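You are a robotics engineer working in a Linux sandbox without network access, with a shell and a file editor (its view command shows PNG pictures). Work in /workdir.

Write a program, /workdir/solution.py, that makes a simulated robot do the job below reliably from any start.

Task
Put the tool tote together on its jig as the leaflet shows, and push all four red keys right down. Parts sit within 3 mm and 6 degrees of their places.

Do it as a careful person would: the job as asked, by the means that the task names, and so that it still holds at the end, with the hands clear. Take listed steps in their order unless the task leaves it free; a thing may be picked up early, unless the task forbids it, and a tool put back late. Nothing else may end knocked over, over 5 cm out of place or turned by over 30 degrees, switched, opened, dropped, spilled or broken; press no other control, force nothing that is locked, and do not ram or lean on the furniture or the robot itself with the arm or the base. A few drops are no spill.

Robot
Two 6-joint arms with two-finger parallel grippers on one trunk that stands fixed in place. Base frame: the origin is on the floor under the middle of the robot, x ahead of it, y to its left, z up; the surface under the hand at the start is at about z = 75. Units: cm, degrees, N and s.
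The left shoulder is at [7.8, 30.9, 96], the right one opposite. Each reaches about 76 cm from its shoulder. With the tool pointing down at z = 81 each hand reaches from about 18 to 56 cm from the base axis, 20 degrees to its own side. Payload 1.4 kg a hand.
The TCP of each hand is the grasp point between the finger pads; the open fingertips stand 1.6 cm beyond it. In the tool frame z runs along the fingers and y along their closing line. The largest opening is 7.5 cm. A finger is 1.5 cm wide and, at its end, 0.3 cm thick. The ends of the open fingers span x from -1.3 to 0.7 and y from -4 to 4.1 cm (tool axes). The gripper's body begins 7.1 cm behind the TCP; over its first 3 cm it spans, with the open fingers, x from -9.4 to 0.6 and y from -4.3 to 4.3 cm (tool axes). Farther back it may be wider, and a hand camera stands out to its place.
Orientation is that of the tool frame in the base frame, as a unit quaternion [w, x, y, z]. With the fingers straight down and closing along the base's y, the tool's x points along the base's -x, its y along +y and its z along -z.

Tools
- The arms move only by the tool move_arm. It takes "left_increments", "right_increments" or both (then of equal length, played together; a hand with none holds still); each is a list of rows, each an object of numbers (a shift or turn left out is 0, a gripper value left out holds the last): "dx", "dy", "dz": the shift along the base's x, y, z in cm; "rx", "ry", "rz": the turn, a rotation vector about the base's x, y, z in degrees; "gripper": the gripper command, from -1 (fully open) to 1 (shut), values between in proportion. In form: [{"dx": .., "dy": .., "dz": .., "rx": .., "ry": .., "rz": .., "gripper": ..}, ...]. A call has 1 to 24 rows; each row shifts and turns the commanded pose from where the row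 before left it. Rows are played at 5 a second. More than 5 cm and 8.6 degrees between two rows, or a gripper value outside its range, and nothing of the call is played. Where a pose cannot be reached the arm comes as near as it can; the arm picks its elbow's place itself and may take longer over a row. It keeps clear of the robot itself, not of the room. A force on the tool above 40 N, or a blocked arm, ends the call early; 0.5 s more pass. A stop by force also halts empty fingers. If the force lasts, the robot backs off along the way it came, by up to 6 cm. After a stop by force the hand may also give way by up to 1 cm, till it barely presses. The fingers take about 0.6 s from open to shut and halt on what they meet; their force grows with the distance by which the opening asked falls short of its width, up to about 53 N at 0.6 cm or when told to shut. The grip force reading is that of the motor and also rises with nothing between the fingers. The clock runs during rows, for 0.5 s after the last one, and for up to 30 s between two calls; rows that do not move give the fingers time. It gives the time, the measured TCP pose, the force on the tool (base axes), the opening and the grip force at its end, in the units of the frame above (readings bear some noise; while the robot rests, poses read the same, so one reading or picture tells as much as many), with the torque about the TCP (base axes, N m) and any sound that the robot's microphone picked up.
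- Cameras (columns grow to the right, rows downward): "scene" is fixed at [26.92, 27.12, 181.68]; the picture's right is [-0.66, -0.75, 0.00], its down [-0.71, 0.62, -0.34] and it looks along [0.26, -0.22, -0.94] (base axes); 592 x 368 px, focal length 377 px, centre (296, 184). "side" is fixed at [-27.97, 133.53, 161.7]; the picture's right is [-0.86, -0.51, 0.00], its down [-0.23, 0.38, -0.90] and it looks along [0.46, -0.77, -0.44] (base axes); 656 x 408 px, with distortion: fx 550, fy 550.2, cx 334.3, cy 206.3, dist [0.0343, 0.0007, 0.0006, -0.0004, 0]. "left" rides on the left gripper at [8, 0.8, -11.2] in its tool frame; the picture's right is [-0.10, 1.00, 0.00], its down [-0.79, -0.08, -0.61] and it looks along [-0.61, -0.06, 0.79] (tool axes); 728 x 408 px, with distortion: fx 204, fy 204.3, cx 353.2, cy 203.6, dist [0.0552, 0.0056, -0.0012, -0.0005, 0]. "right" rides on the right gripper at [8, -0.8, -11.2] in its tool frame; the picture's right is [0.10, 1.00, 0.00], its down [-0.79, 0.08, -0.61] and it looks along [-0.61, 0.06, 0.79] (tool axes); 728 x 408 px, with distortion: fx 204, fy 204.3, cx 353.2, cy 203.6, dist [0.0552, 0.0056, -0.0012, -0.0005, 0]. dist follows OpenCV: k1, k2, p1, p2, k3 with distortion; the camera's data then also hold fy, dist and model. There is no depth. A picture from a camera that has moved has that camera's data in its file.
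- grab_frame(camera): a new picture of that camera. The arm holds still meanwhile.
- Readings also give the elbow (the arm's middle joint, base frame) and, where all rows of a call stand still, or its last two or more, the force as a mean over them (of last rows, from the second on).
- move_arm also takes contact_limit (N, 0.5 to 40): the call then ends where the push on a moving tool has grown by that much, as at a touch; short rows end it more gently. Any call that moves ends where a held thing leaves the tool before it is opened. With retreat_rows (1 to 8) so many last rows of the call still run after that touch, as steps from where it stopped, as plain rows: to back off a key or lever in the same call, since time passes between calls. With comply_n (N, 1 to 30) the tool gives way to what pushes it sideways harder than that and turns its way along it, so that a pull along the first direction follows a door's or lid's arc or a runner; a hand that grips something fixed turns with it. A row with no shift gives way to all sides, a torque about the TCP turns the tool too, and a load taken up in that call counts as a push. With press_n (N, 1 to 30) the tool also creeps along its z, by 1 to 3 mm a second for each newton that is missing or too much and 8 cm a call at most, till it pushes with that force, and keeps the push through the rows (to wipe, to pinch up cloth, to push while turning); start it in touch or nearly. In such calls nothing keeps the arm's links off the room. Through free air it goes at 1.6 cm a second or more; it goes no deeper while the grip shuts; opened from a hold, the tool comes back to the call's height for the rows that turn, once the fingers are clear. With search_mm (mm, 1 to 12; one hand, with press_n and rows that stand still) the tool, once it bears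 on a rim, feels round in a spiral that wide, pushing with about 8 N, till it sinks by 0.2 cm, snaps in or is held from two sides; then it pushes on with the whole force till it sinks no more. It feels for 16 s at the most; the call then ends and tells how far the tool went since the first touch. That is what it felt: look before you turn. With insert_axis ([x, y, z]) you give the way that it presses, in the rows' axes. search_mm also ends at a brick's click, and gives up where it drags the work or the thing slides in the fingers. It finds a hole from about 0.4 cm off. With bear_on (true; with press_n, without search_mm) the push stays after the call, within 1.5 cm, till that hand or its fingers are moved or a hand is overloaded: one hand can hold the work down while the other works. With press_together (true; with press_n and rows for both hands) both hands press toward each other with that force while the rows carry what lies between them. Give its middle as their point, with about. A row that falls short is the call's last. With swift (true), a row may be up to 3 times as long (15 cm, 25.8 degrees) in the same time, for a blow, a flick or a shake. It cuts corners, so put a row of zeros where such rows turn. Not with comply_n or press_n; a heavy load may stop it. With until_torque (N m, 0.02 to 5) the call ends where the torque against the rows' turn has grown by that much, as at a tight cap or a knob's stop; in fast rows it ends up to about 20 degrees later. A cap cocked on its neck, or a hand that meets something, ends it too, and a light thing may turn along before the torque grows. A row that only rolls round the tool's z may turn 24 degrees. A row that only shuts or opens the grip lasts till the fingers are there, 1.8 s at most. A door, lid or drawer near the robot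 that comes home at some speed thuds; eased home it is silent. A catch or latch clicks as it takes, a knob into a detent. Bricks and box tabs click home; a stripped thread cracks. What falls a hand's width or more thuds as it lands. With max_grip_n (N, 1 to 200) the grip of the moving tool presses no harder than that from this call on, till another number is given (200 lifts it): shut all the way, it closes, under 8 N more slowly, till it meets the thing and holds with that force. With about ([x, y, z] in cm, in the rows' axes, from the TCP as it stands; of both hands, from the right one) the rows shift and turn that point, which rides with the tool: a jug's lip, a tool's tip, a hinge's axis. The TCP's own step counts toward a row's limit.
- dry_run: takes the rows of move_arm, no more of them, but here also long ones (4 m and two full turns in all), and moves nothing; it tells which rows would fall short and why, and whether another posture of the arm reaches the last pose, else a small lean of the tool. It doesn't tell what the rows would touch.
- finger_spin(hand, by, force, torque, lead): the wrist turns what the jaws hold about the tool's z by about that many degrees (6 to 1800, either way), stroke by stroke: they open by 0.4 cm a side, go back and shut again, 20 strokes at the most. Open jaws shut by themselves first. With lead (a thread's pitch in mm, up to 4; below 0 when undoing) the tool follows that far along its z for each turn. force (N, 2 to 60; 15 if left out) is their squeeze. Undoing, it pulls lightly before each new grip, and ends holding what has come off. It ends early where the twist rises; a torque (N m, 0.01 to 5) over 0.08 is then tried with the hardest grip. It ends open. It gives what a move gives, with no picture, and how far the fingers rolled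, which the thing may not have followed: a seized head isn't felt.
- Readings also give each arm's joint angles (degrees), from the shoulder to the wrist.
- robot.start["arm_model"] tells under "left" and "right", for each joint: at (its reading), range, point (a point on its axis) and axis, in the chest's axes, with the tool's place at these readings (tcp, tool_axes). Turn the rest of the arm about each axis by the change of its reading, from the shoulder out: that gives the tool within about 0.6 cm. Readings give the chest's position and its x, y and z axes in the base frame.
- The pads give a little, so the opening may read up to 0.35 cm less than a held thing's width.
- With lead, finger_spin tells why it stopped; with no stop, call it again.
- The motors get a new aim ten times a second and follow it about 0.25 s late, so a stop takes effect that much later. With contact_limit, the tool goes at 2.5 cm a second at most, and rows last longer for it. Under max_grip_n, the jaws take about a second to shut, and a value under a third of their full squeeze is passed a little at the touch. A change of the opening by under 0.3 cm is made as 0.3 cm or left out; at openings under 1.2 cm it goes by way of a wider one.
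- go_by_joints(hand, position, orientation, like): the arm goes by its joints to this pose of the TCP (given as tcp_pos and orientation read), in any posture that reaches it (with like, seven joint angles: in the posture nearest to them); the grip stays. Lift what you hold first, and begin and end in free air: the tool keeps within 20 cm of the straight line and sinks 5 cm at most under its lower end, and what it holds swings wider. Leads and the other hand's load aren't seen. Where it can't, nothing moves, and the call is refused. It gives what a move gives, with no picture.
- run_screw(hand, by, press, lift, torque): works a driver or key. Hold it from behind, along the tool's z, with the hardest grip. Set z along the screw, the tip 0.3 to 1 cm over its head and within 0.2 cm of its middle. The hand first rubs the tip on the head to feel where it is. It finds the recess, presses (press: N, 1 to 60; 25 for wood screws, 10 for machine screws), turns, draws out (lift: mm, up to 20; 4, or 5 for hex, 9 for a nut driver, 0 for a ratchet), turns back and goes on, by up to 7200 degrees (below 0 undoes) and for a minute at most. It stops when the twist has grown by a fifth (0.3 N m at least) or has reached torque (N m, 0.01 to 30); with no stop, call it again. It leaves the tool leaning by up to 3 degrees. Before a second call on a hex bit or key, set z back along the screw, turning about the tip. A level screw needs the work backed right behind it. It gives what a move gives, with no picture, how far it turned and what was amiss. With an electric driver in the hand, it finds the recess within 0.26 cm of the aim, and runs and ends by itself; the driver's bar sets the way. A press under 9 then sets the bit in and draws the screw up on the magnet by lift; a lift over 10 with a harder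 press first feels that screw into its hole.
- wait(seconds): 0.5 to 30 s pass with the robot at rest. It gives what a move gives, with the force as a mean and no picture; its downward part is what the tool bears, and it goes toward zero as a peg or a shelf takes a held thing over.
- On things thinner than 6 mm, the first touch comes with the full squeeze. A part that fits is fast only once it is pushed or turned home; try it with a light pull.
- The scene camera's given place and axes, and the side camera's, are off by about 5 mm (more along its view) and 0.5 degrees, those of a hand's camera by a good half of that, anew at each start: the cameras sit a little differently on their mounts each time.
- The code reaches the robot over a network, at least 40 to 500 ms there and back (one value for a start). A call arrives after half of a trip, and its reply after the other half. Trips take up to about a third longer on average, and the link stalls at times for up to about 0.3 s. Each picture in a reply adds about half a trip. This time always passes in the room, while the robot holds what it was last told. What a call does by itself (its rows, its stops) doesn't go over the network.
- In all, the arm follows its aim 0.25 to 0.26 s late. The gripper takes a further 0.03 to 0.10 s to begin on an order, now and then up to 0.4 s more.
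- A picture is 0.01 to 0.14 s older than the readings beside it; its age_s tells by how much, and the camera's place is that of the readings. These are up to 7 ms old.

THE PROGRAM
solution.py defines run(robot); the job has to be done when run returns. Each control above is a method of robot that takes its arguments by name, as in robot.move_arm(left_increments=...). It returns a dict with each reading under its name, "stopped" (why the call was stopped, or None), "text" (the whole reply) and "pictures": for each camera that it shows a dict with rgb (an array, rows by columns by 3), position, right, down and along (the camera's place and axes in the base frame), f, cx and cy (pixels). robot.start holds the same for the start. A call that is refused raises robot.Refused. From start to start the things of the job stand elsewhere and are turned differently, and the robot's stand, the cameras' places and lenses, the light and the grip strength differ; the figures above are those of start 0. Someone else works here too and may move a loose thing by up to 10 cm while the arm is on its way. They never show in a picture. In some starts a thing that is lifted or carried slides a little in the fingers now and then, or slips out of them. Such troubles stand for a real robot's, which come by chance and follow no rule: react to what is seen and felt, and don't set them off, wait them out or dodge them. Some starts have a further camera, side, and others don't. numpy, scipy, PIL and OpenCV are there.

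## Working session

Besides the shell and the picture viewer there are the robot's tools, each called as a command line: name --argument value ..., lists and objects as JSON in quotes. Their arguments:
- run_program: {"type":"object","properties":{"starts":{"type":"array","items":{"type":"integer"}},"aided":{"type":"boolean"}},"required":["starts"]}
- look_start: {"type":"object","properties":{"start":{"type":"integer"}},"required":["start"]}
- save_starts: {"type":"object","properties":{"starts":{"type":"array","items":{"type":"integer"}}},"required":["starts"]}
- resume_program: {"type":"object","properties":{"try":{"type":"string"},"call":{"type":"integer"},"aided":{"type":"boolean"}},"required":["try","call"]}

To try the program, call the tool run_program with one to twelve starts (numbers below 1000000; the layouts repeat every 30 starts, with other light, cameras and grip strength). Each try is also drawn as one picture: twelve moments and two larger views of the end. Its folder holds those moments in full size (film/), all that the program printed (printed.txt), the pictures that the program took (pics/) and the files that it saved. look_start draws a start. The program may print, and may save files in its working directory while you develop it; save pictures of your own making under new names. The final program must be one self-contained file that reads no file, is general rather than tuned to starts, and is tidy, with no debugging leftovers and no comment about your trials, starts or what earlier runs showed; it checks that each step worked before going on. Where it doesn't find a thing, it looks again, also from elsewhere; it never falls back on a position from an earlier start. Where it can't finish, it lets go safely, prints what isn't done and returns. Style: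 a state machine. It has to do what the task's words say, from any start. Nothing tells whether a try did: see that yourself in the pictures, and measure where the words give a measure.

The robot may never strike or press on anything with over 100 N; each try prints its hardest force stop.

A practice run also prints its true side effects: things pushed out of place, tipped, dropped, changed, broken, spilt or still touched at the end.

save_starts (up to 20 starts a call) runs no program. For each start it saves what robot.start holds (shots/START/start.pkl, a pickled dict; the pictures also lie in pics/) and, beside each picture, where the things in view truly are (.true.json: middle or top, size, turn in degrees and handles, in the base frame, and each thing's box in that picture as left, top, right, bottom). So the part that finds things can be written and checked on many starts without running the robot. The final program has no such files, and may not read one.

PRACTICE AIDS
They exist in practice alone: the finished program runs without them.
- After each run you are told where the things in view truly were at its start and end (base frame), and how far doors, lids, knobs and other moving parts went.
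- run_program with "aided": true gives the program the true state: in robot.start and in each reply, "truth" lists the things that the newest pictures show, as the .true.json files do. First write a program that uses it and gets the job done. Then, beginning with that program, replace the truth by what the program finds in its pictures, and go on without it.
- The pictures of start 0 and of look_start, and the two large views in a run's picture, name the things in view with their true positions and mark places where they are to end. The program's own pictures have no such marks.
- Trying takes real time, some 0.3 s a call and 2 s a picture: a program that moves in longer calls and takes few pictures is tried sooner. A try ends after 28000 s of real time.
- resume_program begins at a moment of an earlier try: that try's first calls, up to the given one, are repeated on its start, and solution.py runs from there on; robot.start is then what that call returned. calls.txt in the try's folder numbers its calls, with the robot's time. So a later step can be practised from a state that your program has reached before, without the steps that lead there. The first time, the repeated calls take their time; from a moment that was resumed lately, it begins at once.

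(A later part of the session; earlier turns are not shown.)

```bash
cd /workdir && cat src/50_*.py src/55_*.py
```

```text
# ---------------------------------------------------------------- what is known about the scene

# Pixels by which a whole straight edge may seem to lie off its place.
LINE_ERROR = 0.3


def climb(score, start, doubt, rounds=5, count=240):
    """The best-scoring pose near the start, by drawing ever narrower samples."""
    random, middle = np.random.default_rng(0), np.zeros(6)
    for _ in range(rounds):
        trials = random.multivariate_normal(middle, doubt, count)
        best = trials[np.argsort(-score(start @ twist(trials)))[:count // 12]]
        middle, doubt = best.mean(0), 0.8 * np.cov(best.T) + 0.1 * doubt
    return start @ twist(middle)


def tone_agreement(view, points, tones, cameras):
    """Correlation of the points' own tones with the picture, for each pose of the camera."""
    seen = sample(view.tone, view.project(points, cameras)) * TONE_WEIGHTS
    seen, tones = seen - seen.mean(-2, keepdims=True), (tones - tones.mean(0)) * TONE_WEIGHTS
    return (seen * tones).sum((-1, -2)) / (np.linalg.norm(seen, axis=(-1, -2)) * np.linalg.norm(tones) + 1e-9)


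class Body:
    """A thing with a pose: fixed, lying loose, or riding in the hand that holds it."""

    def __init__(self, name, shape, place=None):
        self.name, self.shape, self.known = name, shape, place is not None
        self.local = place if self.known else np.eye(4)
        self.holder = self.block = self.slot = None

    @property
    def pose(self):
        return self.holder.pose @ self.local if self.holder else self.local

    @property
    def solid(self):
        return self.shape, self.pose


class World:
    """The bodies and the arms, with one covariance over all that is unknown about them."""

    def __init__(self, fixed, parts):
        self.fixed, self.parts, self.arms = fixed, parts, []
        self.finger, self.palm, self.wrist, self.limb = finger_shape(), palm_shape(), wrist_shape(), limb_shape()
        self.table = Shape([box(-23, 19, -50, 50, -3, -BOARD_THICKNESS)], "pine", 50)
        for k, part in enumerate(parts):
            part.block = np.arange(6 * k, 6 * k + 6)
        self.cov = np.diag(np.r_[np.tile(spread(0.01, 0.05), len(parts)), Arm.DOUBT, Arm.DOUBT] ** 2)

    @property
    def bodies(self):
        return self.fixed + [part for part in self.parts if part.known]

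    def find_jig(self, view):
        """The pose of the robot's base frame from a fixed camera, and how well the jig matches there."""
        solids = [body.solid for body in self.bodies] + [(self.table, np.eye(4))]
        above = np.array(list(itertools.product(np.arange(-22.3, 19, 1.5), np.arange(-49.3, 50, 1.5), [30])))
        reach, which, _ = cast(solids, above, np.tile(-Z, (len(above), 1)))
        points, tones = above - np.outer(reach, Z), np.array([TONES[shape.material] for shape, _ in solids])[which]

        def score(jigs):
            return np.concatenate([tone_agreement(view, points, tones, inverse(batch) @ view.pose)
                                   for batch in np.array_split(jigs, len(jigs) // 200 + 1)])

        guesses = np.array([shift(x, y, TABLE_HEIGHT + BOARD_THICKNESS) @ spin("z", angle * DEG) for x, y, angle
                            in itertools.product(range(34, 70, 3), range(-27, 28, 3), range(-24, 25, 8))])
        jig = climb(score, guesses[score(guesses).argmax()], np.diag(spread((2, 2, 0), (0, 0, 4)) ** 2))
        return inverse(jig), score(jig[None])[0]

    def link(self, body):
        out = body.holder.link(len(self.cov)) if body.holder else np.zeros((6, len(self.cov)))
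        if body.block is not None:
            out[:, body.block] = adjoint(body.pose)
        return out

    def loosen(self, parts, sigmas, frame=None):
        """Allows for an unseen motion of the parts, all as one, in the axes of a frame."""
        frame = shift(parts[0].pose[:3, 3]) if frame is None else frame
        effect = np.zeros((len(self.cov), 6))
        for part in parts:
            effect[part.block] = adjoint(inverse(part.pose) @ frame) * sigmas
        self.cov = self.cov + effect @ effect.T

    def assume(self, part, place, sigmas, frame=None, holder=None):
        """Forgets what was known of a part and starts from a new guess."""
        part.holder, part.known = holder, True
        part.local = inverse(holder.pose) @ place if holder else place
        self.cov = self.cov.copy()
        self.cov[part.block], self.cov[:, part.block] = 0, 0
        self.loosen([part], sigmas, frame)

    def relabel(self, part, turn):
        """Describes a part by a turn that leaves it the same."""
        change = np.eye(len(self.cov))
        change[np.ix_(part.block, part.block)] = adjoint(inverse(turn))
        part.local, self.cov = part.local @ turn, change @ self.cov @ change.T

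    def doubt(self, part):
        """Standard deviations of a part's pose, in its own axes."""
        link = adjoint(inverse(part.pose)) @ self.link(part)
        return np.sqrt(np.diag(link @ self.cov @ link.T))

    def age(self, arm):
        """An arm's passing errors change as it moves."""
        keep = np.exp(-arm.travelled / (15 * DEG)) * 0.9 if arm.travelled else 1
        block, arm.travelled = arm.block[-6:], 0.0
        scale = np.ones(len(self.cov))
        scale[block] = keep
        self.cov = self.cov * scale * scale[:, None]
        self.cov[block, block] += (1 - keep ** 2) * (0.15 * DEG) ** 2
        arm.errors = arm.errors * np.array([1, 1, 1, keep])[:, None]
        arm.refresh()

    def save(self):
        return self.cov, [dict(vars(thing)) for thing in self.parts + self.arms]

    def restore(self, saved):
        self.cov = saved[0]
        for thing, state in zip(self.parts + self.arms, saved[1]):
            vars(thing).update(state)

    def correct(self, step):
        for arm in self.arms:
            arm.correct(step)
        for part in self.parts:
            part.local = part.local @ twist(step[part.block])

    def hand_solids(self, arm, tool=None):
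        tool, half = arm.pose if tool is None else tool, shift(0, arm.opening / 2, 0)
        return [(self.finger, tool @ half), (self.finger, tool @ np.diag([1, -1, 1, 1]) @ half), (self.palm, tool)]

    def other(self, arm):
        return self.arms[arm is self.arms[0]]

    def arm_solids(self, arm, tool=None):
        """The whole of an arm, roughly, as it stands in the way of the other one."""
        tool = arm.pose if tool is None else tool
        limbs = arm.base @ arm.chain(arm.angles_for(tool))[1:3]
        return self.hand_solids(arm, tool) + [(self.wrist, tool)] + [(self.limb, limb) for limb in limbs]

    def solids(self, arm):
        return [body.solid for body in self.bodies] + self.hand_solids(arm) + self.arm_solids(self.other(arm))

    def absorb(self, arm, view, fingers=False):
        """Moves the estimate until the model's edges lie on the picture's.

        Returns the share of all plain edges that agree, and that share for each body.
        """
        bodies, size = self.bodies, len(self.cov)
        camera = arm.link(size, camera=True)
        links = np.array([self.link(body) for body in bodies] + [arm.link(size)] * 2) - camera
        doubts = links @ self.cov @ links.transpose(0, 2, 1)
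        moved, view.pose = np.zeros(size), arm.camera
        blind = view.blind_spot(self.hand_solids(arm)[2 * fingers:])
        blind = np.maximum(blind, np.minimum(view.blind_spot(self.arm_solids(self.other(arm))[:2]), 1))
        for scale in (8, 4, 2, 1.2, 0.7):
            solids = self.solids(arm)
            which, index, points, pixels, normals = view.edges(solids, range(len(bodies) + 2 * fingers))
            local = np.array([solids[i][0].points[k] for i, k in zip(which, index)])
            lines = np.unique([(i, solids[i][0].lines[k]) for i, k in zip(which, index)], axis=0, return_inverse=True)[1]
            gradient = view.gradient(points, normals)
            slopes = np.c_[gradient, np.cross(points, gradient)]
            doubt = np.sqrt(np.einsum("ni,nij,nj->n", slopes, doubts[which], slopes))
            if scale > 1.2 and (doubt > scale / 2).sum() < 10:
                continue
            width = np.clip(1.5 * doubt, min(scale, 1), scale)
            offsets, strengths, plain = view.find_edges(solids, pixels, normals, int(3 * scale + 1), blind)
            trust = np.minimum(strengths / 0.35, 1) * np.sqrt(strengths / (strengths[:, :1] + 1e-6))
            for _ in range(4):
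                frames = np.array([frame for _, frame in self.solids(arm)])[which]
                now = view.project(carry(frames, local[:, None])[:, 0])
                gaps = offsets - ((now - pixels) * normals).sum(1)[:, None]
                weights = trust / (1 + (gaps / width[:, None]) ** 2) ** 2
                pick = np.arange(len(gaps)), weights.argmax(1)
                gap, weight = gaps[pick], weights[pick] / (1.5 * width) ** 2
                weight /= 1 + LINE_ERROR ** 2 * np.bincount(lines, weight)[lines]
                information, pull = np.zeros((size, size)), np.zeros(size)
                for i in np.unique(which):
                    own = which == i
                    weighted = slopes[own].T * weight[own]
                    information += links[i].T @ (weighted @ slopes[own]) @ links[i]
                    pull += links[i].T @ (weighted @ gap[own])
                system = np.eye(size) + self.cov @ information
                step = np.linalg.solve(system, self.cov @ pull - moved)
                self.correct(step)
                moved, view.pose = moved + step, arm.camera
        self.cov = np.linalg.solve(system, self.cov)
        self.cov = (self.cov + self.cov.T) / 2
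        agrees = (np.abs(gap) < 1) & (strengths[pick] > 0.1)
        shares = {body: (agrees[own].mean() if own.sum() > 8 else None)
                  for body, own in ((body, plain & (which == i)) for i, body in enumerate(bodies))}
        return agrees[plain].mean(), shares

    def align(self, arm, view):
        """Brings a camera that is far off near enough for its edges to be matched."""
        view.pose = arm.camera
        solids = self.solids(arm) + [(self.table, np.eye(4))]
        rays = view.rays(view.grid(9).reshape(-1, 2))
        reach, which, _ = cast(solids, view.pose[:3, 3], rays)
        tones = np.array([TONES[shape.material] for shape, _ in solids])[which]
        use = (which >= 0) & (tones[:, 2] > TONES["black"][2])
        points = view.pose[:3, 3] + rays[use] * reach[use, None]
        link = adjoint(inverse(view.pose)) @ arm.link(len(self.cov), camera=True)
        doubt = link @ self.cov @ link.T
        found = climb(lambda cameras: tone_agreement(view, points, tones[use], cameras), view.pose,
                      doubt + np.diag(spread(0.3, 1) ** 2), rounds=7)
        step = apart(inverse(view.pose) @ found, np.eye(4))
        self.correct(self.cov @ link.T @ np.linalg.solve(doubt, step))

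    def look(self, arm, fingers=False):
        """Takes a picture with the arm's camera and learns from it."""
        self.age(arm)
        view = View(arm.robot.grab_frame(camera=arm.name)["pictures"][arm.name])
        before = self.save()
        if fingers:
            self.align(arm, view)
        view.fit, view.shares = self.absorb(arm, view, fingers)
        if view.fit < 0.3 and not fingers:
            self.restore(before)
            self.cov = self.cov + np.diag(np.isin(np.arange(len(self.cov)), arm.block[-6:]) * DEG ** 2)
            self.align(arm, view)
            view.fit, view.shares = self.absorb(arm, view)
        if view.fit < 0.3:
            self.restore(before)
            view.pose = arm.camera
        self.balance(arm, view)
        return view

    def balance(self, arm, view):
        """Takes the camera's colour cast from the blue of the board."""
        pixels = view.grid(16).reshape(-1, 2)
        on_board = cast(self.solids(arm), view.pose[:3, 3], view.rays(pixels))[1] == 0
        if on_board.sum() > 60:
            arm.tint = np.median(sample(view.tone, pixels[on_board]), axis=0)[:2] - TONES["blue"][:2]
        view.tint = arm.tint

    def presence(self, arm, view, part):
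        """The share of the part's pixels that have its colour, or None if too little of it shows."""
        outline = view.project(carry(part.pose, part.shape.outline))
        low, high = np.clip([outline.min(0), outline.max(0)], 3, view.size - 4)
        pixels = np.stack(np.meshgrid(*np.linspace(low, high, 45).T), -1).reshape(-1, 2)
        which = cast(self.solids(arm), view.pose[:3, 3], view.rays(pixels))[1].reshape(45, 45)
        inner = cv2.erode((which == self.bodies.index(part)).astype(np.uint8), np.ones((3, 3))).ravel() > 0
        if inner.mean() * np.prod(high - low) < 40:
            return None
        return sample(view.looks_like(part.shape.material).astype(np.float32), pixels[inner]).mean()

    def gaps(self, points, ignore=(), enough=3.0, more=()):
        """The gap from each point to the bodies that no hand holds, and to further solids."""
        flat = points.reshape(-1, 3)
        gaps = np.full(len(flat), float(enough))
        for shape, frame in [body.solid for body in self.bodies if not body.holder and body not in ignore] + [*more]:
            hull = carry(frame, np.array(list(itertools.product(*zip(shape.low, shape.high)))))
            near = np.flatnonzero(flat[:, 2] < hull[:, 2].max() + enough)
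            near = near[((flat[near] > hull.min(0) - enough) & (flat[near] < hull.max(0) + enough)).all(1)]
            if len(near):
                gaps[near] = np.minimum(gaps[near], shape.distance(carry(inverse(frame), flat[near])))
        return gaps.reshape(points.shape[:-1])

class Finder:
    """Looks in one picture for a part whose place is not known, by its colour and its silhouette."""

    def __init__(self, world, arm, view, part):
        self.world, self.view, self.shape, self.name = world, view, part.shape, part.name
        self.eye, self.solids = view.pose[:3, 3], world.solids(arm)
        self.alike = view.looks_like(part.shape.material).astype(np.uint8)
        self.explained = view.blind_spot([solid for solid in self.solids if solid[0].material == self.shape.material]) > 0
        self.explained |= view.blind_spot(world.hand_solids(arm)) > 1
        self.probes = part.shape.outline[::len(part.shape.outline) // 70 + 1]
        self.depth = self.off_colour = None

    def on_level(self, rays, height):
        return self.eye + rays * ((height - self.eye[2]) / np.minimum(rays[:, 2:], -1e-3))

    def patches(self, near):
        """Pixels of each unexplained patch of the right colour over the work area, the likeliest first."""
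        mask = cv2.morphologyEx(self.alike * ~self.explained, cv2.MORPH_OPEN, np.ones((3, 3)))
        labels, found = cv2.connectedComponents(mask)[1], []
        for label in np.flatnonzero(np.bincount(labels.ravel())[1:] > 30) + 1:
            pixels = np.argwhere(labels == label)[:, ::-1].astype(float)
            spots = self.on_level(self.view.rays(pixels), 1.0)
            rim = 0 if self.shape.material == "pine" else 16
            inside = (np.abs(spots[:, 0] + 2.5) < 17 + rim) & (np.abs(spots[:, 1]) < 45.5 + rim)
            distance = 0 if near is None else np.linalg.norm(spots[:, :2] - near[:2], axis=1).min()
            if inside.sum() > 30 and distance < 2:
                found.append((inside.sum() / (0.3 + distance), pixels[inside]))
        return [pixels for _, pixels in sorted(found, key=lambda entry: -entry[0])[:4]]

    def score(self, rays, frames):
        """The share of the rays that each pose covers, less what it puts where the part cannot be."""
        origins = np.repeat(carry(inverse(frames), self.eye[None]), len(rays), axis=1)
        directions = rays @ frames[:, :3, :3]
        covered = np.isfinite(self.shape.cast(origins.reshape(-1, 3), directions.reshape(-1, 3))[0])
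        points = carry(frames, self.probes)
        pixels = self.view.project(points)
        shows = sample(self.depth, pixels / 4) > np.linalg.norm(points - self.eye, axis=-1) - 0.4
        wrong = np.where(shows & self.view.contains(pixels), sample(self.off_colour, pixels), 0.1)
        sunk = np.minimum(-self.world.gaps(points, enough=0), 0.5)
        return covered.reshape(len(frames), -1).mean(1) - 2 * wrong.mean(1) - 4 * sunk.mean(1)

    def overlaps(self, patch, frames):
        """What each pose's silhouette shares with the patch, over what the two cover together."""
        extent = np.vstack([patch, self.view.project(carry(frames, self.probes)).reshape(-1, 2)])
        low, high = np.clip([extent.min(0) - 2, extent.max(0) + 2], 0, self.view.size - 1).astype(int)
        stride = int(np.sqrt(np.prod(high - low) / 8000)) + 1
        pixels = np.mgrid[low[0]:high[0] + 1:stride, low[1]:high[1] + 1:stride].reshape(2, -1).T
        pixels = pixels[~self.explained[pixels[:, 1], pixels[:, 0]]]
        rays, alike = self.view.rays(pixels.astype(float)), self.alike[pixels[:, 1], pixels[:, 0]] > 0
        own = alike & (cKDTree(patch).query(pixels, distance_upper_bound=2)[0] < 2)
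        depth = cast(self.solids, self.eye, rays)[0]
        hits = np.array([cast([(self.shape, frame)], self.eye, rays)[0] < depth + 0.2 for frame in frames])
        return (hits & alike).sum(1) / np.maximum((hits | own).sum(1), 1)

    def guesses(self, patch):
        """Poses that could account for a patch, each with a bonus for being likely."""
        middle = (self.shape.low + self.shape.high) / 2
        size = np.linalg.norm(self.shape.high - middle)
        headings = spin("z", np.linspace(0, 2 * np.pi, int(9 * size), endpoint=False))
        all_rays = self.view.rays(patch)
        rays = all_rays[::len(patch) // 160 + 1]
        tilt = (8, 3) if self.name == "handle" else (1, 1)
        doubt = np.diag(spread((0.3, 0.3, 0.02 * tilt[0]), (*tilt, 20 / size)) ** 2)
        for k, rest in enumerate(KINDS[self.name].rests):
            spots = self.on_level(all_rays, carry(rest, middle[None])[0, 2])
            spots = spots[np.unique(np.floor(spots[:, :2] / (0.4 + size / 25)), axis=0, return_index=True)[1]]
            centred = pose(rest[:3, :3]) @ shift(-middle)
            frames = (shift(spots[::len(spots) // 70 + 1])[:, None] @ headings).reshape(-1, 4, 4)
            scores = np.concatenate([self.score(rays[::3], batch @ centred)
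                                     for batch in np.array_split(frames, len(frames) // 1500 + 1)])
            first = frames[scores.argmax()]
            second = frames[(scores - (frames[:, :3, 0] @ first[:3, 0] > 0.7)).argmax()]
            for start in (first, second):
                yield climb(lambda trials: self.score(rays, trials @ centred), start, doubt, 4, 120) @ centred, 0.03 * (k == 0)
        if self.name == "key":
            yield from ((shift(RACK[0], RACK[1] + y, 3 - KEY_NECK), 0.05) for y in POCKETS)

    def best(self, near=None):
        """The likeliest pose of the part, or None."""
        for patch in self.patches(near):
            if self.depth is None:
                grid = self.view.grid(4)
                depth = cast(self.solids, self.eye, self.view.rays(grid.reshape(-1, 2)))[0].reshape(grid.shape[:2])
                self.depth = cv2.erode(np.minimum(depth, 999).astype(np.float32), np.ones((2, 2)))
                self.off_colour = np.clip(cv2.distanceTransform(1 - self.alike, cv2.DIST_L2, 3) / 3 - 0.25, 0, 1)
            frames, bonuses = map(np.array, zip(*self.guesses(patch)))
            merits = self.overlaps(patch, frames) + bonuses
            if merits.max() > 0.35:
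                self.result = merits
                return frames[merits.argmax()]
        return None
```

```bash
cd /workdir && cat src/60_*.py src/70_*.py
```

```text
# ---------------------------------------------------------------- keeping clear of things

class Grasp(NamedTuple):
    """A way to take a part: the turn under which it is seen, the tool's pose on it, and the opening."""
    merit: float
    arm: Arm
    part: Body
    turn: np.ndarray
    hold: np.ndarray
    opening: float


def gripped_width(part, hold):
    return (part.shape.high - part.shape.low)[gripped_axis(hold)]


def backed_off(tool, distance):
    """The tool drawn back, half along its fingers and half upward."""
    back = Z - 0.7 * tool[:3, 2]
    return shift(np.multiply.outer(distance, back / np.linalg.norm(back))) @ tool


class Planner:
    """Checks and finds ways for a hand, and for what it carries, among the known bodies."""

    def __init__(self, world):
        self.world = world
        self.surroundings = [(Shape([box(-60, 60, -90, 90, -20, -BOARD_THICKNESS)], "pine", 50), SAME),
                             (Shape([box(17.5, 60, -90, 90, 0, 27)], "white", 50), SAME)]

    def arm_gaps(self, arm, angles, opening, ignore=(), load=None, more=()):
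        """The least gap of the hand, its load and the forearm in each posture; the board may come nearer."""
        world, other = self.world, self.world.other(arm)
        points = hand_points(opening) if load is None else np.vstack([hand_points(opening), load])
        points = carry(arm.place(angles), points)
        joints = carry(arm.base, arm.joint_lines(angles)[0])
        limbs = np.concatenate([np.linspace(joints[..., k, :], joints[..., k + 1, :], 5, axis=-2) for k in (2, 3)], -2)
        more = [*more, *self.surroundings, *world.arm_solids(other), *([other.held.solid] if other.held else [])]
        ignore = [*ignore, world.fixed[0]]
        return np.min([world.gaps(points, ignore, 3.0, more).min(-1), points[..., 2].min(-1) + 0.6,
                       world.gaps(limbs, ignore, 8.0, more).min(-1) - 5], axis=0)

    def way(self, arm, goal, level, opening, load):
        """Up to a level, across by the joints, and down again: three rows of joint angles."""
        points = hand_points(opening) if load is None else np.vstack([hand_points(opening), load])
        legs = []
        for end in (arm.pose, goal):
            rise = max(level - carry(end, points)[:, 2].min(), 0)
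            frames = between(end, shift(0, 0, rise) @ end, np.linspace(0, 1, int(rise / 0.8) + 1))
            legs.append(np.clip(arm.angles_for(frames), arm.lowest - 3 * DEG, arm.highest + 3 * DEG))
        count = int(np.abs(legs[1][-1] - legs[0][-1]).max() / (2 * DEG)) + 2
        return legs[0], np.linspace(legs[0][-1], legs[1][-1], count), legs[1][::-1]

    def travel(self, arm, goal, opening=None):
        """Takes the hand to a pose by the lowest way that is clear."""
        if arm.room(arm.angles_for(goal)) < -3:
            raise Setback(f"the {arm.name} arm cannot reach that far")
        load = carry(arm.held.local, arm.held.shape.outline) if arm.held else None
        widest = max(arm.opening, opening or 0)
        for level in (-9, 3, 6, 9, 12, 15, 18, 21, 25):
            legs = self.way(arm, goal, level, widest, load)
            across = self.arm_gaps(arm, legs[1], widest, load=load)
            if across.min() < 1.8:
                continue
            up = self.arm_gaps(arm, legs[0], arm.opening, load=load)
            down = self.arm_gaps(arm, legs[2], opening or arm.opening, load=load)
            if up.min() > min(up[0] - 0.2, 0.8) and down.min() > min(down[-1] - 0.2, 0.8):
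                break
        else:
            raise Setback(f"no clear way for the {arm.name} arm")
        for leg, gaps, width in zip(legs, (up, across, down), (None, opening, None)):
            if len(leg) > 1:
                arm.sweep(leg, 2.6 if gaps.min() > 1.5 else 1.3, width)

    def vantage(self, arm, spots, toward, distance, busy=()):
        """A pose from which the camera sees the spots, as nearly as it can from the given side and
        distance, and clear of the poses that the other hand is about to take."""
        world, other = self.world, self.world.other(arm)
        tools = np.array([tool_at((0, 0, 0), heading, lean)
                          for heading in range(-90, 91, 15) for lean in range(-12, 61, 12)])
        sights = np.array([(across, -up, 1) for across in (-0.9, -0.45, 0, 0.45, 0.9) for up in (0.15, 0.55)])
        sights /= np.linalg.norm(sights, axis=1, keepdims=True)
        cameras, scales = tools @ arm.mount, np.array([1, 1.25, 1.55])[:, None, None]
        lines = sights @ np.swapaxes(cameras[:, :3, :3], 1, 2)
        eyes = spots.mean(0) - distance * scales[..., None] * lines
        tools = (shift(eyes - cameras[:, None, :3, 3]) @ tools[:, None]).reshape(-1, 4, 4)
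        eyes, angles = eyes.reshape(-1, 3), arm.angles_for(tools)
        costs = np.arccos(np.clip(-lines @ toward / np.linalg.norm(toward), -1, 1)) + 0.6 * (scales - sights[:, 2])
        costs = costs.ravel() + 0.08 * np.linalg.norm(angles - arm.angles, axis=1)
        order = np.argsort(costs)
        order = order[arm.room(angles[order]) > 3]
        more = [solid for tool in busy for solid in world.arm_solids(other, tool)]
        more += [(other.held.shape, tool @ other.held.local) for tool in busy if other.held]
        solids = [body.solid for body in world.bodies] + world.arm_solids(other)
        for batch in np.array_split(order, len(order) // 150 + 1):
            batch = batch[world.gaps(carry(tools[batch], hand_points(OPEN)[::11]), more=more + self.surroundings).min(1) > 2.5]
            if not len(batch):
                continue
            sight = (spots - eyes[batch, None]).reshape(-1, 3)
            far = np.linalg.norm(sight, axis=1)
            hidden = cast(solids, np.repeat(eyes[batch], len(spots), 0), sight / far[:, None])[0] < far - 0.3
            hidden = hidden.reshape(len(batch), -1).mean(1)
            for k in np.argsort(costs[batch] + 3 * hidden)[:25]:
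                if hidden[k] < 0.6 and self.arm_gaps(arm, angles[batch[k]], OPEN, more=more) > 2.2:
                    return tools[batch[k]]
        return None

    def approach(self, part, hold):
        """How far the hand must back off from a hold to be clear of the part."""
        distances = np.arange(2, 9, 0.5)
        tips = carry(inverse(part.pose) @ backed_off(part.pose @ hold, distances), hand_points(0.0)[:40])
        clear = part.shape.distance(tips.reshape(-1, 3)).reshape(len(distances), -1).min(1) > 0.9
        return distances[np.argmax(clear)]

    def merit(self, arm, tools, opening, ignore):
        """From 0 to 1 by how easily the hand gets to these poses; below 0 if it does not."""
        angles = arm.angles_for(tools)
        room = (arm.room(angles).min() + 2) / 10
        return room if room < 0 else min(room, (self.arm_gaps(arm, angles, opening, ignore).min() - 0.1) / 0.6, 1)

    def grasps(self, arm, part, holds, place=None):
        """The ways to take a part where it is, or at another place, with one of the holds; the best first."""
        found = []
        for (rank, hold), turn in itertools.product(enumerate(holds), KINDS[part.name].turns):
            tool = (part.pose if place is None else place) @ turn @ hold
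            if tool[2, 2] > -0.4 or abs(tool[2, 1]) > 0.6:
                continue
            for slack, loss in ((2.2, 0), (1.4, 0.1), (0.8, 0.3)):
                opening = gripped_width(part, hold) + slack
                merit = self.merit(arm, backed_off(tool, np.array([0, 1, 2, 3.5])), opening, [part])
                if merit > 0:
                    found.append(Grasp(merit - loss - 0.15 * rank / len(holds), arm, part, turn, hold, opening))
                if merit > 0.85:
                    break
        return sorted(found, key=lambda grasp: -grasp.merit)

    def free_places(self, part, arm, holds):
        """Poses on the board in front of the tote from which the arm can take a part with one of the holds."""
        rest = KINDS[part.name].rests[0]
        if part.name == "key":
            spots = [(x, y + 3 * arm.sign) for x in (-13, -16.5) for y in (0, -5, 5, -10, 10)]
            headings = [-90 - arm.sign * angle for angle in (20, -5, 50)]
        else:
            spots, headings = [(-2, 41), (-4, 39), (-1, 43), (-14.5, 8), (-17, 8)], (0, 90)
        for spot, heading in itertools.product(spots, headings):
            place = shift(*spot, 0) @ spin("z", heading * DEG) @ rest
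            points = carry(place, part.shape.outline)
            if (np.abs(points[:, :2] - (-2.5, 0)) < (17.5, 46)).all() and \
                    self.world.gaps(points, [part, self.world.fixed[0]]).min() > (2.5 if part.name == "key" else 1.2):
                if any(grasp.merit > 0.6 for grasp in self.grasps(arm, part, holds, place)):
                    yield place

    def relay(self, part, arm, holds):
        """A grasp on a part, and where to set it down so that the arm can then take it with one of the holds."""
        lifts = [grasp for mover in self.world.arms for grasp in self.grasps(mover, part, KINDS[part.name].lifts)]
        places = list(itertools.islice(self.free_places(part, arm, holds), 12)) if lifts else []
        for grasp in sorted(lifts, key=lambda grasp: -grasp.merit):
            on_edge = abs(part.pose[2, gripped_axis(holds[0])]) > 0.7
            for place, turn, tilt in itertools.product(places, KINDS[part.name].turns, (48, -48) if on_edge else (0,)):
                place = place @ turn @ spin("z" if part.name == "key" else "x", tilt * DEG)
                place = shift(0, 0, -carry(place, part.shape.points)[:, 2].min()) @ place
                tools = backed_off(place @ grasp.hold, np.array([0, 2, 4]))
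                if tools[0, 2, 2] < -0.4 and self.merit(grasp.arm, tools, gripped_width(part, grasp.hold) + 0.8, [part]) > 0.4:
                    return grasp, place
        return None

# ---------------------------------------------------------------- looking, taking and putting down

SLIP = spread((0.06, 0.01, 0.06), (0.2, 0.8, 0.3))
NUDGED = spread((0.25, 0.25, 0.03), (0.7, 0.7, 4))
JOSTLED = spread((0.02, 0.02, 0.005), (0.15, 0.05, 0.1))
JUST_FOUND = spread((0.4, 0.4, 0.15), (4, 4, 6))


def centre_of(part):
    return part.pose @ shift((part.shape.low + part.shape.high) / 2)


def upright_at(part):
    return shift(centre_of(part)[:3, 3])


class Handling:
    """Single actions of the hands, each checked by the cameras."""

    def __init__(self, world):
        self.world, self.planner, self.observer = world, Planner(world), None

    def park(self, arm):
        if np.abs(arm.angles - arm.parked()).max() > 5 * DEG:
            self.planner.travel(arm, arm.place(arm.parked()))

    def go(self, arm, goal, opening=None):
        """Travels with one arm, once the other is out of the way."""
        self.observer = None
        self.park(self.world.other(arm))
        self.planner.travel(arm, goal, opening)

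    def post_observer(self, arm, tools, spots, toward, distance):
        """Brings the idle hand to where its camera sees the other one at work."""
        observer = self.world.other(arm)
        tool = self.planner.vantage(observer, np.array(spots, float), np.array(toward), distance, tools)
        if tool is not None:
            self.planner.travel(observer, tool, OPEN)
            self.observer = observer

    def find(self, arm, view, part, near=None):
        part.known = False
        place = Finder(self.world, arm, view, part).best(near)
        if place is not None:
            self.world.assume(part, place, JUST_FOUND, shift(carry(place, part.shape.outline).mean(0)))
            view.fit, view.shares = self.world.absorb(arm, view)
        return part.known

    def observe(self, arm, fingers=False):
        """Looks, forgets loose parts that are gone from their places, and finds lost ones."""
        view = self.world.look(arm, fingers)
        if view.fit < 0.3:
            return view
        for part in self.world.parts[1:]:
            if part.known and not part.holder and not part.slot:
                presence = self.world.presence(arm, view, part)
                part.known = presence is None or presence > 0.35 or (view.shares[part] or 0) > 0.5
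        for part in self.world.parts[1:]:
            if not part.known and not self.find(arm, view, part):
                continue
        return view

    def inspect(self, arm, part):
        """Looks closely at a loose part from above, and works out anew how it lies."""
        middle = centre_of(part)[:3, 3]
        spots = carry(part.pose, part.shape.outline)
        spots = spots[spots[:, 2] > middle[2]]
        tool = self.planner.vantage(arm, spots[::len(spots) // 12 + 1], Z, 15 + 0.25 * np.ptp(spots, axis=0).max())
        if tool is None:
            return
        self.go(arm, tool, OPEN)
        part.known = False
        view = self.world.look(arm)
        if not self.find(arm, view, part, middle):
            raise Setback(f"a {part.name} is no longer where it was")

    def confirm(self, arm, part):
        """Makes sure that a part still is where the hand is going."""
        before = part.pose
        self.world.loosen([part], 0.1 * NUDGED, upright_at(part))
        view = self.observe(arm)
        if not part.known or np.abs(apart(part.pose, before) / spread(1.0, 20)).max() > 1:
            raise Setback(f"a {part.name} is no longer where it was")
        return view

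    def pick(self, grasp):
        _, arm, part, turn, hold, opening = grasp
        self.world.relabel(part, turn)
        self.go(arm, backed_off(part.pose @ hold, self.planner.approach(part, hold)), opening)
        self.confirm(arm, part)
        arm.settle(backed_off(part.pose @ hold, self.planner.approach(part, hold)), 0.2, 1.5, tries=2)
        arm.slide(part.pose @ hold, 0.8)
        self.confirm(arm, part)
        arm.settle(part.pose @ hold, 0.1, 1.0, CONTACT[:3, 3], 3)
        arm.grip(0)
        if abs(arm.opening - gripped_width(part, hold) + 0.1) > 0.3:
            arm.grip(opening)
            arm.slide(backed_off(arm.pose, 4))
            raise Setback(f"the fingers did not close on the {part.name}")
        self.seize(arm, part, hold)
        arm.slide(shift(0, 0, 2.2) @ arm.pose, 0.6)
        self.watch(arm)

    def seize(self, arm, part, hold):
        """The pads have centred and squared the part between them."""
        local = inverse(arm.pose @ CONTACT) @ part.pose
        axis = local[:3, gripped_axis(hold)]
        local = twist(np.r_[0, 0, 0, np.cross(axis, Y) * np.sign(axis[1])]) @ local
        local[1, 3] = 0
        self.world.assume(part, arm.pose @ CONTACT @ local, spread((0.05, 0.04, 0.05), (0.5, 0.5, 0.7)), arm.pose @ CONTACT, arm)
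        arm.held, arm.width = part, arm.opening

    def watch(self, arm):
        """Measures how the part sits in the fingers."""
        part = arm.held
        if arm.opening < arm.width - 0.5:
            arm.held, part.holder, part.known = None, None, False
            raise Setback(f"the {part.name} slipped out of the fingers")
        for fitted in self.world.parts:
            if fitted.slot:
                self.world.loosen([fitted], JOSTLED)
        self.world.loosen([part], SLIP * (1 if self.observer else 0.3), arm.pose @ CONTACT)
        if self.observer:
            self.observe(self.observer)
        return self.observe(arm)

    def offset(self, arm, goal, spot=(0, 0, 0)):
        """What is left to go for a spot of the held part: shift and turn."""
        return apart(goal @ shift(spot), arm.held.pose @ shift(spot))

    def move(self, arm, goal, pace=0.8, touching=False):
        arm.slide(goal @ inverse(arm.held.local), pace, touching)

    def bring(self, arm, goal, shifts, turns=0.7, spot=(0, 0, 0)):
        """Brings the held part to a pose in free air, until the pictures show it there."""
        for _ in range(3):
            local = arm.held.local
            arm.settle(goal @ inverse(local), shifts, turns, carry(local, np.array([spot]))[0])
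            self.watch(arm)
            if (np.abs(self.offset(arm, goal, spot)) < 1.3 * spread(shifts, turns)).all():
                return True
        return False

    def stroke(self, arm, start, end, spot, force, wiggle=None):
        """Moves the held part from one pose to another, while in touch, and wiggles a spot of it if asked."""
        count = 12 if wiggle is not None else rows_for([start, end], 0.25) + 1
        frames = between(start, end, np.minimum(np.arange(1, count + 1) / (count - 1), 1))
        if wiggle is not None:
            phase = np.arange(1, count + 1) / count * 2 * np.pi
            steps = np.outer(np.sin(2 * phase), wiggle[0]) + np.outer(np.sin(3 * phase), wiggle[1])
            frames = shift(steps) @ frames
        path = arm.angles_for(frames @ inverse(arm.held.local))
        arm.follow(path, True, lead=arm.give(path, force, carry(arm.held.local, np.array([spot]))[0]))

    def insert(self, arm, goal, way, spot, depth, stride, most, wiggle):
        """Slides the held part along a way until a spot of it is within a depth of its goal.

        Where it sticks, the push grows up to the most and the part is wiggled. Returns whether it got there.
        """
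        force, left = 0.0, self.offset(arm, goal, spot)[:3] @ way
        while left > depth:
            step = min(left - depth + 0.15, stride)
            self.stroke(arm, shift(-left * way) @ goal, shift((step - left) * way) @ goal, spot, force * way,
                        wiggle if force else None)
            before, left = left, self.offset(arm, goal, spot)[:3] @ way
            if before - left > 0.4 * step:
                force = max(force - 1.0, 0)
            elif force < most:
                force += 1.0
            else:
                return False
        return True

    def let_go(self, arm, slack=1.2):
        part = arm.held
        arm.grip(arm.width + slack)
        self.world.assume(part, part.pose, spread(0.15, 2), upright_at(part))
        arm.held = None
        arm.slide(backed_off(arm.pose, 4), 0.8)

    def set_down(self, arm, place):
        part = arm.held
        self.go(arm, shift(0, 0, 1.5) @ place @ inverse(part.local))
        self.watch(arm)
        self.bring(arm, shift(0, 0, 0.6) @ place, 0.25, 2)
        self.move(arm, shift(0, 0, -0.05) @ place, touching=True)
        self.let_go(arm, 0.8)

    def press(self, arm, tool, spot, direction, forces):
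        """Pushes with the shut fingertips, from a pose in touch, with one force after the other."""
        angles = arm.angles_for(tool)
        leads = np.array([arm.give(angles, force * direction, spot) for force in forces])
        arm.follow(np.tile(angles, (len(forces), 1)), True, lead=leads)
```

```bash
cd /workdir && cat src/80_*.py; cat dev/dbg.py; cat dev/ov.py; cat dev/c6.py
```

```text
# ---------------------------------------------------------------- the job

def kit():
    """The bottom, the parts that stand in the jig's holders, and the loose ones."""
    end, side, divider, key = end_shape(), side_shape(), divider_shape(), key_shape()
    return [Body("bottom", bottom_shape(), SAME),
            Body("end", end, shift(5, 22.2, 0)), Body("end", end, shift(5, -22.2, 0) @ HALF_TURN),
            Body("side", side, shift(0, -30, 0)), Body("side", side, shift(0, -36, 0) @ HALF_TURN),
            Body("divider", divider, shift(5, 29, 0)), Body("divider", divider, shift(5, 34.5, 0)),
            Body("handle", handle_shape()), *(Body("key", key) for _ in range(4))]


class Job:
    """The state machine: each state is a method that returns the next one."""

    def __init__(self, robot):
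        self.robot = robot
        self.world = World([Body(name, shape, shift(*place, 0)) for name, shape, place in jig_shapes()], kit())
        first = 6 * len(self.world.parts)
        self.world.arms = [Arm(robot, "left", SAME, first), Arm(robot, "right", SAME, first + len(Arm.DOUBT))]
        self.hands = Handling(self.world)
        self.planner = self.hands.planner
        self.slots = leaflet()
        self.slots[0].part, self.world.parts[0].slot = self.world.parts[0], self.slots[0]
        self.slot = self.grasp = self.place = self.inspected = None

    @property
    def arm(self):
        return self.world.arms[self.slot.sign < 0]

    def find_jig(self):
        for arm in self.world.arms:
            arm.sweep(np.linspace(arm.angles, arm.parked(), 5))
        base, match = self.world.find_jig(View(self.robot.grab_frame(camera="scene")["pictures"]["scene"]))
        for arm in self.world.arms:
            arm.base = base
            arm.refresh()
        for part in self.world.parts[:7]:
            self.world.loosen([part], spread((0.15, 0.06, 0.01), (0.3, 0.1, 0.4)))
        return self.survey

    def survey(self):
        left, right = self.world.arms
        for arm, place, heading, lean in ((right, (-9, -26, 19), 0, 10), (right, (-9, -12, 18), 20, 15),
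                                          (left, (-9, 15, 19), -15, 12), (left, (-9, 35, 19), 0, 10)):
            self.hands.go(arm, tool_at(place, heading, lean))
            self.world.look(arm, fingers=True)
        self.hands.observe(left)
        for place, heading, lean in (((-4, 26, 19), -50, 14), ((-7, 19, 18), 0, 10)):
            self.hands.go(left, tool_at(place, heading, lean))
            self.hands.observe(left)
        return self.next_slot

    def next_slot(self):
        self.slot = next((slot for slot in self.slots if slot.part is None), None)
        return self.fetch if self.slot else None

    def fetch(self):
        slot, arm = self.slot, self.arm
        holds = [hold for hold in slot.holds if self.planner.merit(arm, slot.way @ hold, 0.0, self.world.parts) > 0]
        parts = [part for part in self.world.parts if part.name == slot.kind and part.known and not part.slot]
        plans = [(grasp, None) for part in parts for grasp in self.planner.grasps(arm, part, holds)[:1]]
        if not any(grasp.merit > 0.4 for grasp, _ in plans):
            plans += filter(None, (self.planner.relay(part, arm, holds) for part in parts))
        self.grasp, self.place = max(plans, key=lambda plan: plan[0].merit + 0.3 * (plan[0].part is self.inspected))
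        part = self.grasp.part
        if slot.kind in ("key", "handle") and part is not self.inspected:
            self.hands.inspect(self.grasp.arm, part)
            self.inspected = part
            return self.fetch
        self.inspected = None
        self.hands.pick(self.grasp)
        return self.carry_over if self.place is None else self.relay

    def relay(self):
        self.hands.set_down(self.grasp.arm, self.place)
        return self.fetch

    def carry_over(self):
        self.hands.go(self.arm, self.slot.way[0] @ inverse(self.arm.held.local))
        return getattr(self, "fit_" + self.slot.kind)

    def post_observer(self, spots, toward, distance):
        self.hands.post_observer(self.arm, self.slot.way @ inverse(self.arm.held.local), spots, toward, distance)
        self.hands.watch(self.arm)

    def fit_end(self):
        hands, arm, slot, s = self.hands, self.arm, self.slot, self.slot.sign
        mortise, inward, wiggle = (0, 0, 3.1), -s * Y, (0.2 * X, 0.15 * Z)
        self.post_observer([(x, 15.2 * s, z) for x in (-4, 0, 4) for z in (4, 9)], (-0.4, -s, 0.7), 20)
        hands.bring(arm, shift(0, 5.6 * s, 0.4) @ slot.goal, 0.15, 1, mortise)
        hands.bring(arm, shift(0, 5.3 * s, 0.06) @ slot.goal, (0.08, 0.15, 0.06), 0.7, mortise)
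        for depth in (4.2, 2.0, 0.05):
            entered = hands.insert(arm, shift(0, 0, 0.05) @ slot.goal, inward, mortise, depth, 0.7, 3, wiggle)
            hands.watch(arm)
        return self.release

    def fit_key(self):
        hands, arm, slot, s = self.hands, self.arm, self.slot, self.slot.sign
        tip, level = (0, 0, -2.6), slot.nominal[2, 3]
        self.post_observer([(-1.2, y * s, level + z) for y in (11.8, 13) for z in (0.4, 2, 3.5)], (-1, 0.2 * s, 0.4), 20)
        hands.bring(arm, shift(0, 0.15 * s, 3.2) @ slot.goal, (0.1, 0.1, 0.15), 1.2, tip)
        for depth in (1.8, 0.1):
            entered = hands.insert(arm, slot.goal, -Z, tip, depth, 0.7, 3, (0.15 * X, 0.15 * Y))
            hands.watch(arm)
        return self.release

    def release(self):
        part = self.arm.held
        self.hands.let_go(self.arm)
        part.slot, self.slot.part = self.slot, part
        self.hands.observe(self.arm)
        if self.hands.observer:
            self.hands.observe(self.hands.observer)
        return self.seat_key if part.name == "key" else self.next_slot

    def seat_key(self):
        hands, arm, key, s = self.hands, self.arm, self.slot.part, self.slot.sign
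        corner = (-0.4, 0, 1.5)
        top = carry(key.pose, np.array([(0, 0, 2.6)]))[0]
        tools = [tool_at(top + (0, (1.15 * np.cos(lean * DEG) - 0.6) * s, 0), -90 * s, lean, 180) @ shift(-np.array(corner))
                 for lean in (8, 15, 22, 30, 40)]
        tool = next(tool for tool in tools if arm.room(arm.angles_for(shift(0, 0, 1.5) @ tool)) > 0)
        arm.grip(0)
        arm.slide(shift(0, 0.5 * s, 2.0) @ tool)
        hands.observe(arm)
        arm.settle(shift(0, 0, 0.5) @ tool, 0.08, 1, corner)
        hands.observe(arm)
        for force in (3, 8, 14, 20, 26):
            hands.press(arm, tool, corner, -Z, [force - 3, force, force, force])
            self.world.loosen([key], spread((0.02, 0.02, 0.3), 0.5))
            hands.observe(hands.observer)
            hands.observe(arm)
        hands.press(arm, tool, corner, -Z, [20, 12, 5, 0])
        arm.slide(backed_off(tool, 4))
        hands.observe(arm)
        return self.next_slot
"""dev harness: logging, overlays, checkpoints"""
import sys,os,pickle,time,copy
sys.path.insert(0,'/workdir/dev')
import tote
from tote import *
np.set_printoptions(precision=2,suppress=True,linewidth=220)
class Proxy:
    def __init__(s,robot): s.r=robot; s.start=robot.start; s.Refused=robot.Refused; s.n=0; s.truth=robot.start.get('truth'); s.pic=None; s.t=0; s.last=None
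    def __getattr__(s,k):
        if k.startswith('__'): raise AttributeError(k)
        def f(**kw):
            s.n+=1; r=getattr(s.r,k)(**kw)
            if r.get('truth'): s.truth=r['truth']
            if k=='grab_frame': s.pic=r['pictures'][kw['camera']]
            else: s.t=r.get('t',s.t); s.last=r
            if k!='grab_frame' and (r['stopped'] or 'out of reach' in r['text'] or 'ound' in r['text'] or 'heard' in r['text']): log('!!',r['stopped'],[l for l in r['text'].split('\n') if not l.startswith(('left_','right_','chest','t:','truth'))][:4])
            return r
        return f
    def __reduce__(s): return (Dummy,())
class Dummy: pass
P=None
def log(*a):
    with open('log.txt','a') as f: print(f'[{P.n if P else 0}]',*a,file=f)
def overlay(world,arm,v,sc=1,rgb=None):
    rgb=np.clip(v.smooth-12,0,255) if rgb is None else rgb
    im=cv2.resize((255*(rgb[:,:,::-1]/255.)**.7).astype(np.uint8),None,fx=sc,fy=sc,interpolation=cv2.INTER_CUBIC)
    so=world.solids(arm); wh,k,X_,u,n=v.edges(so,range(len(so)-1))
    for x,i in zip(((u+.5)*sc-.5).round().astype(int),wh):
        c=(0,255,0) if i>=len(world.fixed) else (255,255,0)
        im[x[1]:x[1]+1+(sc>1),x[0]:x[0]+1+(sc>1)]=c
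    return np.ascontiguousarray(im[::-1,::-1])
_look=World.look; NL=[0]
def look(s,arm,*a,**k):
    os.makedirs('L',exist_ok=True); t=time.process_time(); pre=s.save(); pre=(pre[0].astype(np.float64),[{k_:(v_ if not isinstance(v_,(Body,Arm,Shape,Proxy)) else ('ref',(s.parts+s.arms).index(v_)) if v_ in s.parts+s.arms else 'keep') for k_,v_ in d.items()} for d in pre[1]])
    v=_look(s,arm,*a,**k); dt=time.process_time()-t
    post=s.save(); post=(post[0],[{k_:(v_ if not isinstance(v_,(Body,Arm,Shape,Proxy)) else ('ref',(s.parts+s.arms).index(v_)) if v_ in s.parts+s.arms else 'keep') for k_,v_ in d.items()} for d in post[1]])
    pic=dict(P.pic); rgb=pic.pop('rgb'); pic['png']=cv2.imencode('.png',rgb,[cv2.IMWRITE_PNG_COMPRESSION,1])[1]
    pickle.dump(dict(pre=pre,post=post,pic=pic,arm=arm.name,args=(a,k),truth=P.truth,cam=v.pose),open(f'L/{P.n:04d}.pkl','wb'))
    if not os.path.exists('L/world.pkl'): pickle.dump(s,open('L/world.pkl','wb'))
    log('look',arm.name,'fit %.2f'%v.fit,'%.1fs'%dt,' '.join('%s:%.2f'%(b.name,q) for b,q in v.shares.items() if q is not None and b.block is not None))
    return v
def install(robot):
    global P
    P=Proxy(robot); World.look=look; return P
def load(run,n,which='post',w=None):
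    w=w or pickle.load(open(f'{run}/L/world.pkl','rb')); d=pickle.load(open(f'{run}/L/{int(n):04d}.pkl','rb')); th=w.parts+w.arms
    w.cov=d[which][0]
    for t,st in zip(th,d[which][1]):
        for k,v in st.items():
            if isinstance(v,str) and v=='keep': continue
            setattr(t,k,th[v[1]] if isinstance(v,tuple) and len(v)==2 and isinstance(v[0],str) and v[0]=='ref' else v)
    pic=d['pic']; pic['rgb']=cv2.imdecode(pic['png'],1); v=View(pic); v.rgb=pic['rgb']; arm=[a for a in w.arms if a.name==d['arm']][0]; v.pose=arm.camera
    class Rb:
        def grab_frame(s,camera): return dict(pictures={camera:pic})
    arm.robot=Rb()
    return w,arm,v,d

# ---- job harness
def fmt(T):
    r=Rotation.from_matrix(T[:3,:3]).as_rotvec()/DEG
    return '(%.2f %.2f %.2f)'%tuple(T[:3,3])
def d6(d): return '(%.2f %.2f %.2f | %.1f %.1f %.1f)'%tuple(d/spread(1,1))
NAMES={'tote end':'end','tote side':'side','tote divider':'divider','tote handle':'handle','tenon key':'key','tote bottom':'bottom'}
def versus(part):
    if not P.truth or not hasattr(P,'B'): return ''
    c=centre_of(part)[:3,3]; ts=[t for t in P.truth if NAMES.get(t['name'])==part.name]
    if not ts: return ''
    t=min(ts,key=lambda t:np.linalg.norm(np.array(t['centre'])-P.B-c)); p=np.array(t['centre'])-P.B
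    return 'true(%.1f %.1f %.1f y%.0f t%.0f) est-true(%.2f %.2f %.2f)'%(*p,t['yaw'],t['tilt'],*(c-p))
def trace(cls,name,after):
    f=getattr(cls,name)
    def g(s,*a,**k):
        r=f(s,*a,**k); after(s,r,*a,**k); return r
    setattr(cls,name,g)
def traces():
    def slide(s,r,goal,pace=0,touching=False): log(' slide',s.name[0],'T' if touching else '','to',fmt(goal),'miss',d6(s.miss(goal)),'F',s.force.round(0))
    trace(Arm,'slide',slide)
    trace(Arm,'grip',lambda s,r,o:log(' grip',s.name[0],o,'->',s.opening))
    trace(Planner,'travel',lambda s,r,arm,goal,o=None:log(' travel',arm.name[0],fmt(goal),'miss',d6(arm.miss(goal)),'room %.0f'%arm.room(arm.angles)))
    def watch(s,r,arm,o=None):
        p=arm.held; G=P.job.grasp; J=P.job
        log(' watch',p.name,'at',d6(apart(p.pose,J.slot.goal)),'inhand',d6(apart(inverse(CONTACT)@p.local@G.hold@CONTACT,SAME)),versus(p))
    trace(Handling,'watch',watch)
    trace(Handling,'stroke',lambda s,r,arm,a,b,spot,force=0,wiggle=None:log(' stroke f',np.round(force,1),'W' if wiggle is not None else '','to',d6(apart(b@shift(spot),P.job.slot.goal@shift(spot)))[:18],'at',d6(-s.offset(arm,P.job.slot.goal,spot)),'F',arm.force.round(0)))
    trace(Handling,'press',lambda s,r,arm,tool,spot,d,f:log(' press',f,'miss',d6(arm.miss(tool,spot)),'F',arm.force.round(0),P.job.slot.part and versus(P.job.slot.part)))
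    trace(Handling,'post_observer',lambda s,r,*a:log(' observer',s.observer and fmt(s.observer.camera)))
    def follow(s,r,*a,**k):
        with open('K.pkl','ab') as f: pickle.dump((s.name,s.angles,s.aim,s.force,P.last[s.name+'_ft_torque'],s.side,s.bias,s.held and s.held.name,a[1:],a[0]),f)
    trace(Arm,'follow',follow)
    trace(Handling,'confirm',lambda s,r,arm,p:log(' confirm',p.name,fmt(p.pose),versus(p)))
    trace(Handling,'find',lambda s,r,arm,v,p,near=None:r and log(' find',p.name,fmt(p.pose),p.pose[2,:3],'yaw %.0f'%np.degrees(np.arctan2(*(-p.pose[1::-1,2] if p.name=='key' else p.pose[1::-1,0]))),versus(p)))
def drive(robot,resume=None,stop=None):
    import traceback
    rb=install(robot); traces(); os.makedirs('C',exist_ok=True)
    if resume:
        import glob
        job,name,rb.n,B=pickle.load(open(glob.glob(f'/workdir/runs/{resume[0]}*/C/{resume[1]:04d}*.pkl')[0],'rb')); job.robot=rb
        if B is not None: rb.B=B
        for a in job.world.arms: a.robot=rb
        fresh=leaflet()
        for a,b in zip(job.slots,fresh): a.offsets,a.holds,a.nominal=b.offsets,b.holds,b.nominal
        state=getattr(job,name)
    else:
        job=Job(rb); state=job.find_jig
        e=[t for t in rb.truth or [] if t['name']=='tote end']
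        if len({tuple(t['centre']) for t in e})==2: rb.B=np.array([e[0]['centre'][0]-5,np.mean(list({t['centre'][1] for t in e})),76.1])
    rb.job=job
    try:
        while state:
            log('==',state.__name__,job.slot and job.slot.label,'t=%.0f'%rb.t,*([d6(apart(job.slot.part.pose,job.slot.nominal)),versus(job.slot.part)] if job.slot and job.slot.part else []))
            pickle.dump((job,state.__name__,rb.n,getattr(rb,'B',None)),open(f'C/{rb.n:04d}.pkl','wb'))
            if stop and stop(job,state.__name__): break
            state=job.step(state) if hasattr(job,'step') else state()
    except Exception: log(traceback.format_exc()); print(traceback.format_exc()[-600:])
    return job
"""ov.py run n[,x,y,scale] ...  -> v/a.png   (n: call number; suffix r = raw, p = before the fit)"""
import sys; sys.path.insert(0,'/workdir/dev')
from dbg import *
import glob
run=glob.glob('/workdir/runs/'+sys.argv[1]+'*')[0]; ims=[]; W,H=728,408
for a in sys.argv[2:]:
    q=a.split(','); n=int(q[0].rstrip('rp')); have=sorted(int(f[-8:-4]) for f in glob.glob(run+'/L/0*.pkl')+glob.glob(run+'/L/1*.pkl')); n=max([h for h in have if h<=n] or have[:1])
    w,arm,v,d=load(run,n,'pre' if 'p' in q[0] else 'post')
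    x,y,sc=[float(t) for t in q[1:]] if len(q)>1 else (363.5,203.5,1)
    M=np.array([[-sc,0,W/2-.5+sc*(727-x)],[0,-sc,H/2-.5+sc*(407-y)]],float)
    im=cv2.warpAffine(np.ascontiguousarray((255*(v.rgb[:,:,::-1]/255.)**.7).astype(np.uint8)),M,(W,H),flags=cv2.INTER_CUBIC)
    if 'r' not in q[0]:
        so=w.solids(arm); wh,k,X_,u,nn=v.edges(so,range(len(so)-1))
        for p,i in zip((u@M[:,:2].T+M[:,2]).round().astype(int),wh):
            c=(0,255,0) if i>=len(w.fixed) else (255,255,0)
            if sc>1.5: cv2.circle(im,tuple(map(int,p)),1,c,-1)
            elif 0<=p[0]<W and 0<=p[1]<H: im[p[1],p[0]]=c
    cv2.putText(im,f'{n} {arm.name}',(5,15),0,0.5,(0,255,255),1); ims.append(im)
if len(ims)>1 and len(ims)%2: ims.append(ims[0]*0)
cv2.imwrite('/workdir/v/a.png',np.vstack([np.hstack(ims[i:i+2]) for i in range(0,len(ims),2)]))
"""planner test on the true layouts"""
import sys; sys.path.insert(0,'dev')
from b3 import *
def job_for(i):
    st=pickle.load(open(f'shots/{i}/start.pkl','rb'))
    class Rb: start=st
    j=Job(Rb()); w=j.world; B,tr=truth(things(i)); ks=iter(w.parts[8:])
    for a in w.arms: a.base=inverse(shift(B)); a.angles=a.parked(); a.refresh()
    for n,p,yaw,tilt in tr:
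        if n=='handle': T=shift(p)@spin('z',yaw*DEG); b=w.parts[7]
        else:
            b=next(ks); T=shift(p) if tilt<10 else shift(p)@spin('z',(yaw-90)*DEG)@spin('x',90*DEG)@(QUARTER_TURN if p[2]>1 else SAME)
        w.assume(b,T,spread(.1,1))
    return j
def fit(j,k,part): s=j.slots[k]; s.part=part; part.slot=s; part.local=s.nominal
def options(j,k,parts):
    j.slot=s=j.slots[k]; arm=j.arm; pl=j.planner
    holds=[h for h in s.holds if pl.merit(arm,s.way@h,0.0,j.world.parts)>0]; out=[]
    for p in parts:
        g=pl.grasps(arm,p,holds); r=pl.relay(p,arm,holds)
        out.append('(%.0f,%.0f)'%tuple(p.pose[:2,3])+('D%.1f'%g[0].merit if g else '')+('R%.1f'%r[0].merit if r else '-'))
    return f'{len(holds)}h '+' '.join(out)
if __name__=='__main__':
  for i in (map(int,sys.argv[1:]) if len(sys.argv)>1 else range(30)):
    j=job_for(i); P_=j.world.parts; t=time.time()
    fit(j,1,P_[1]); fit(j,2,P_[2]); a=options(j,3,P_[8:]); b=options(j,4,P_[8:9])
    for k,p in zip((5,6,7,8),(4,3,5,6)): fit(j,k,P_[p])
    print(i,a,'|',b,'|',options(j,9,P_[7:8]),'%.0fs'%(time.time()-t))
```

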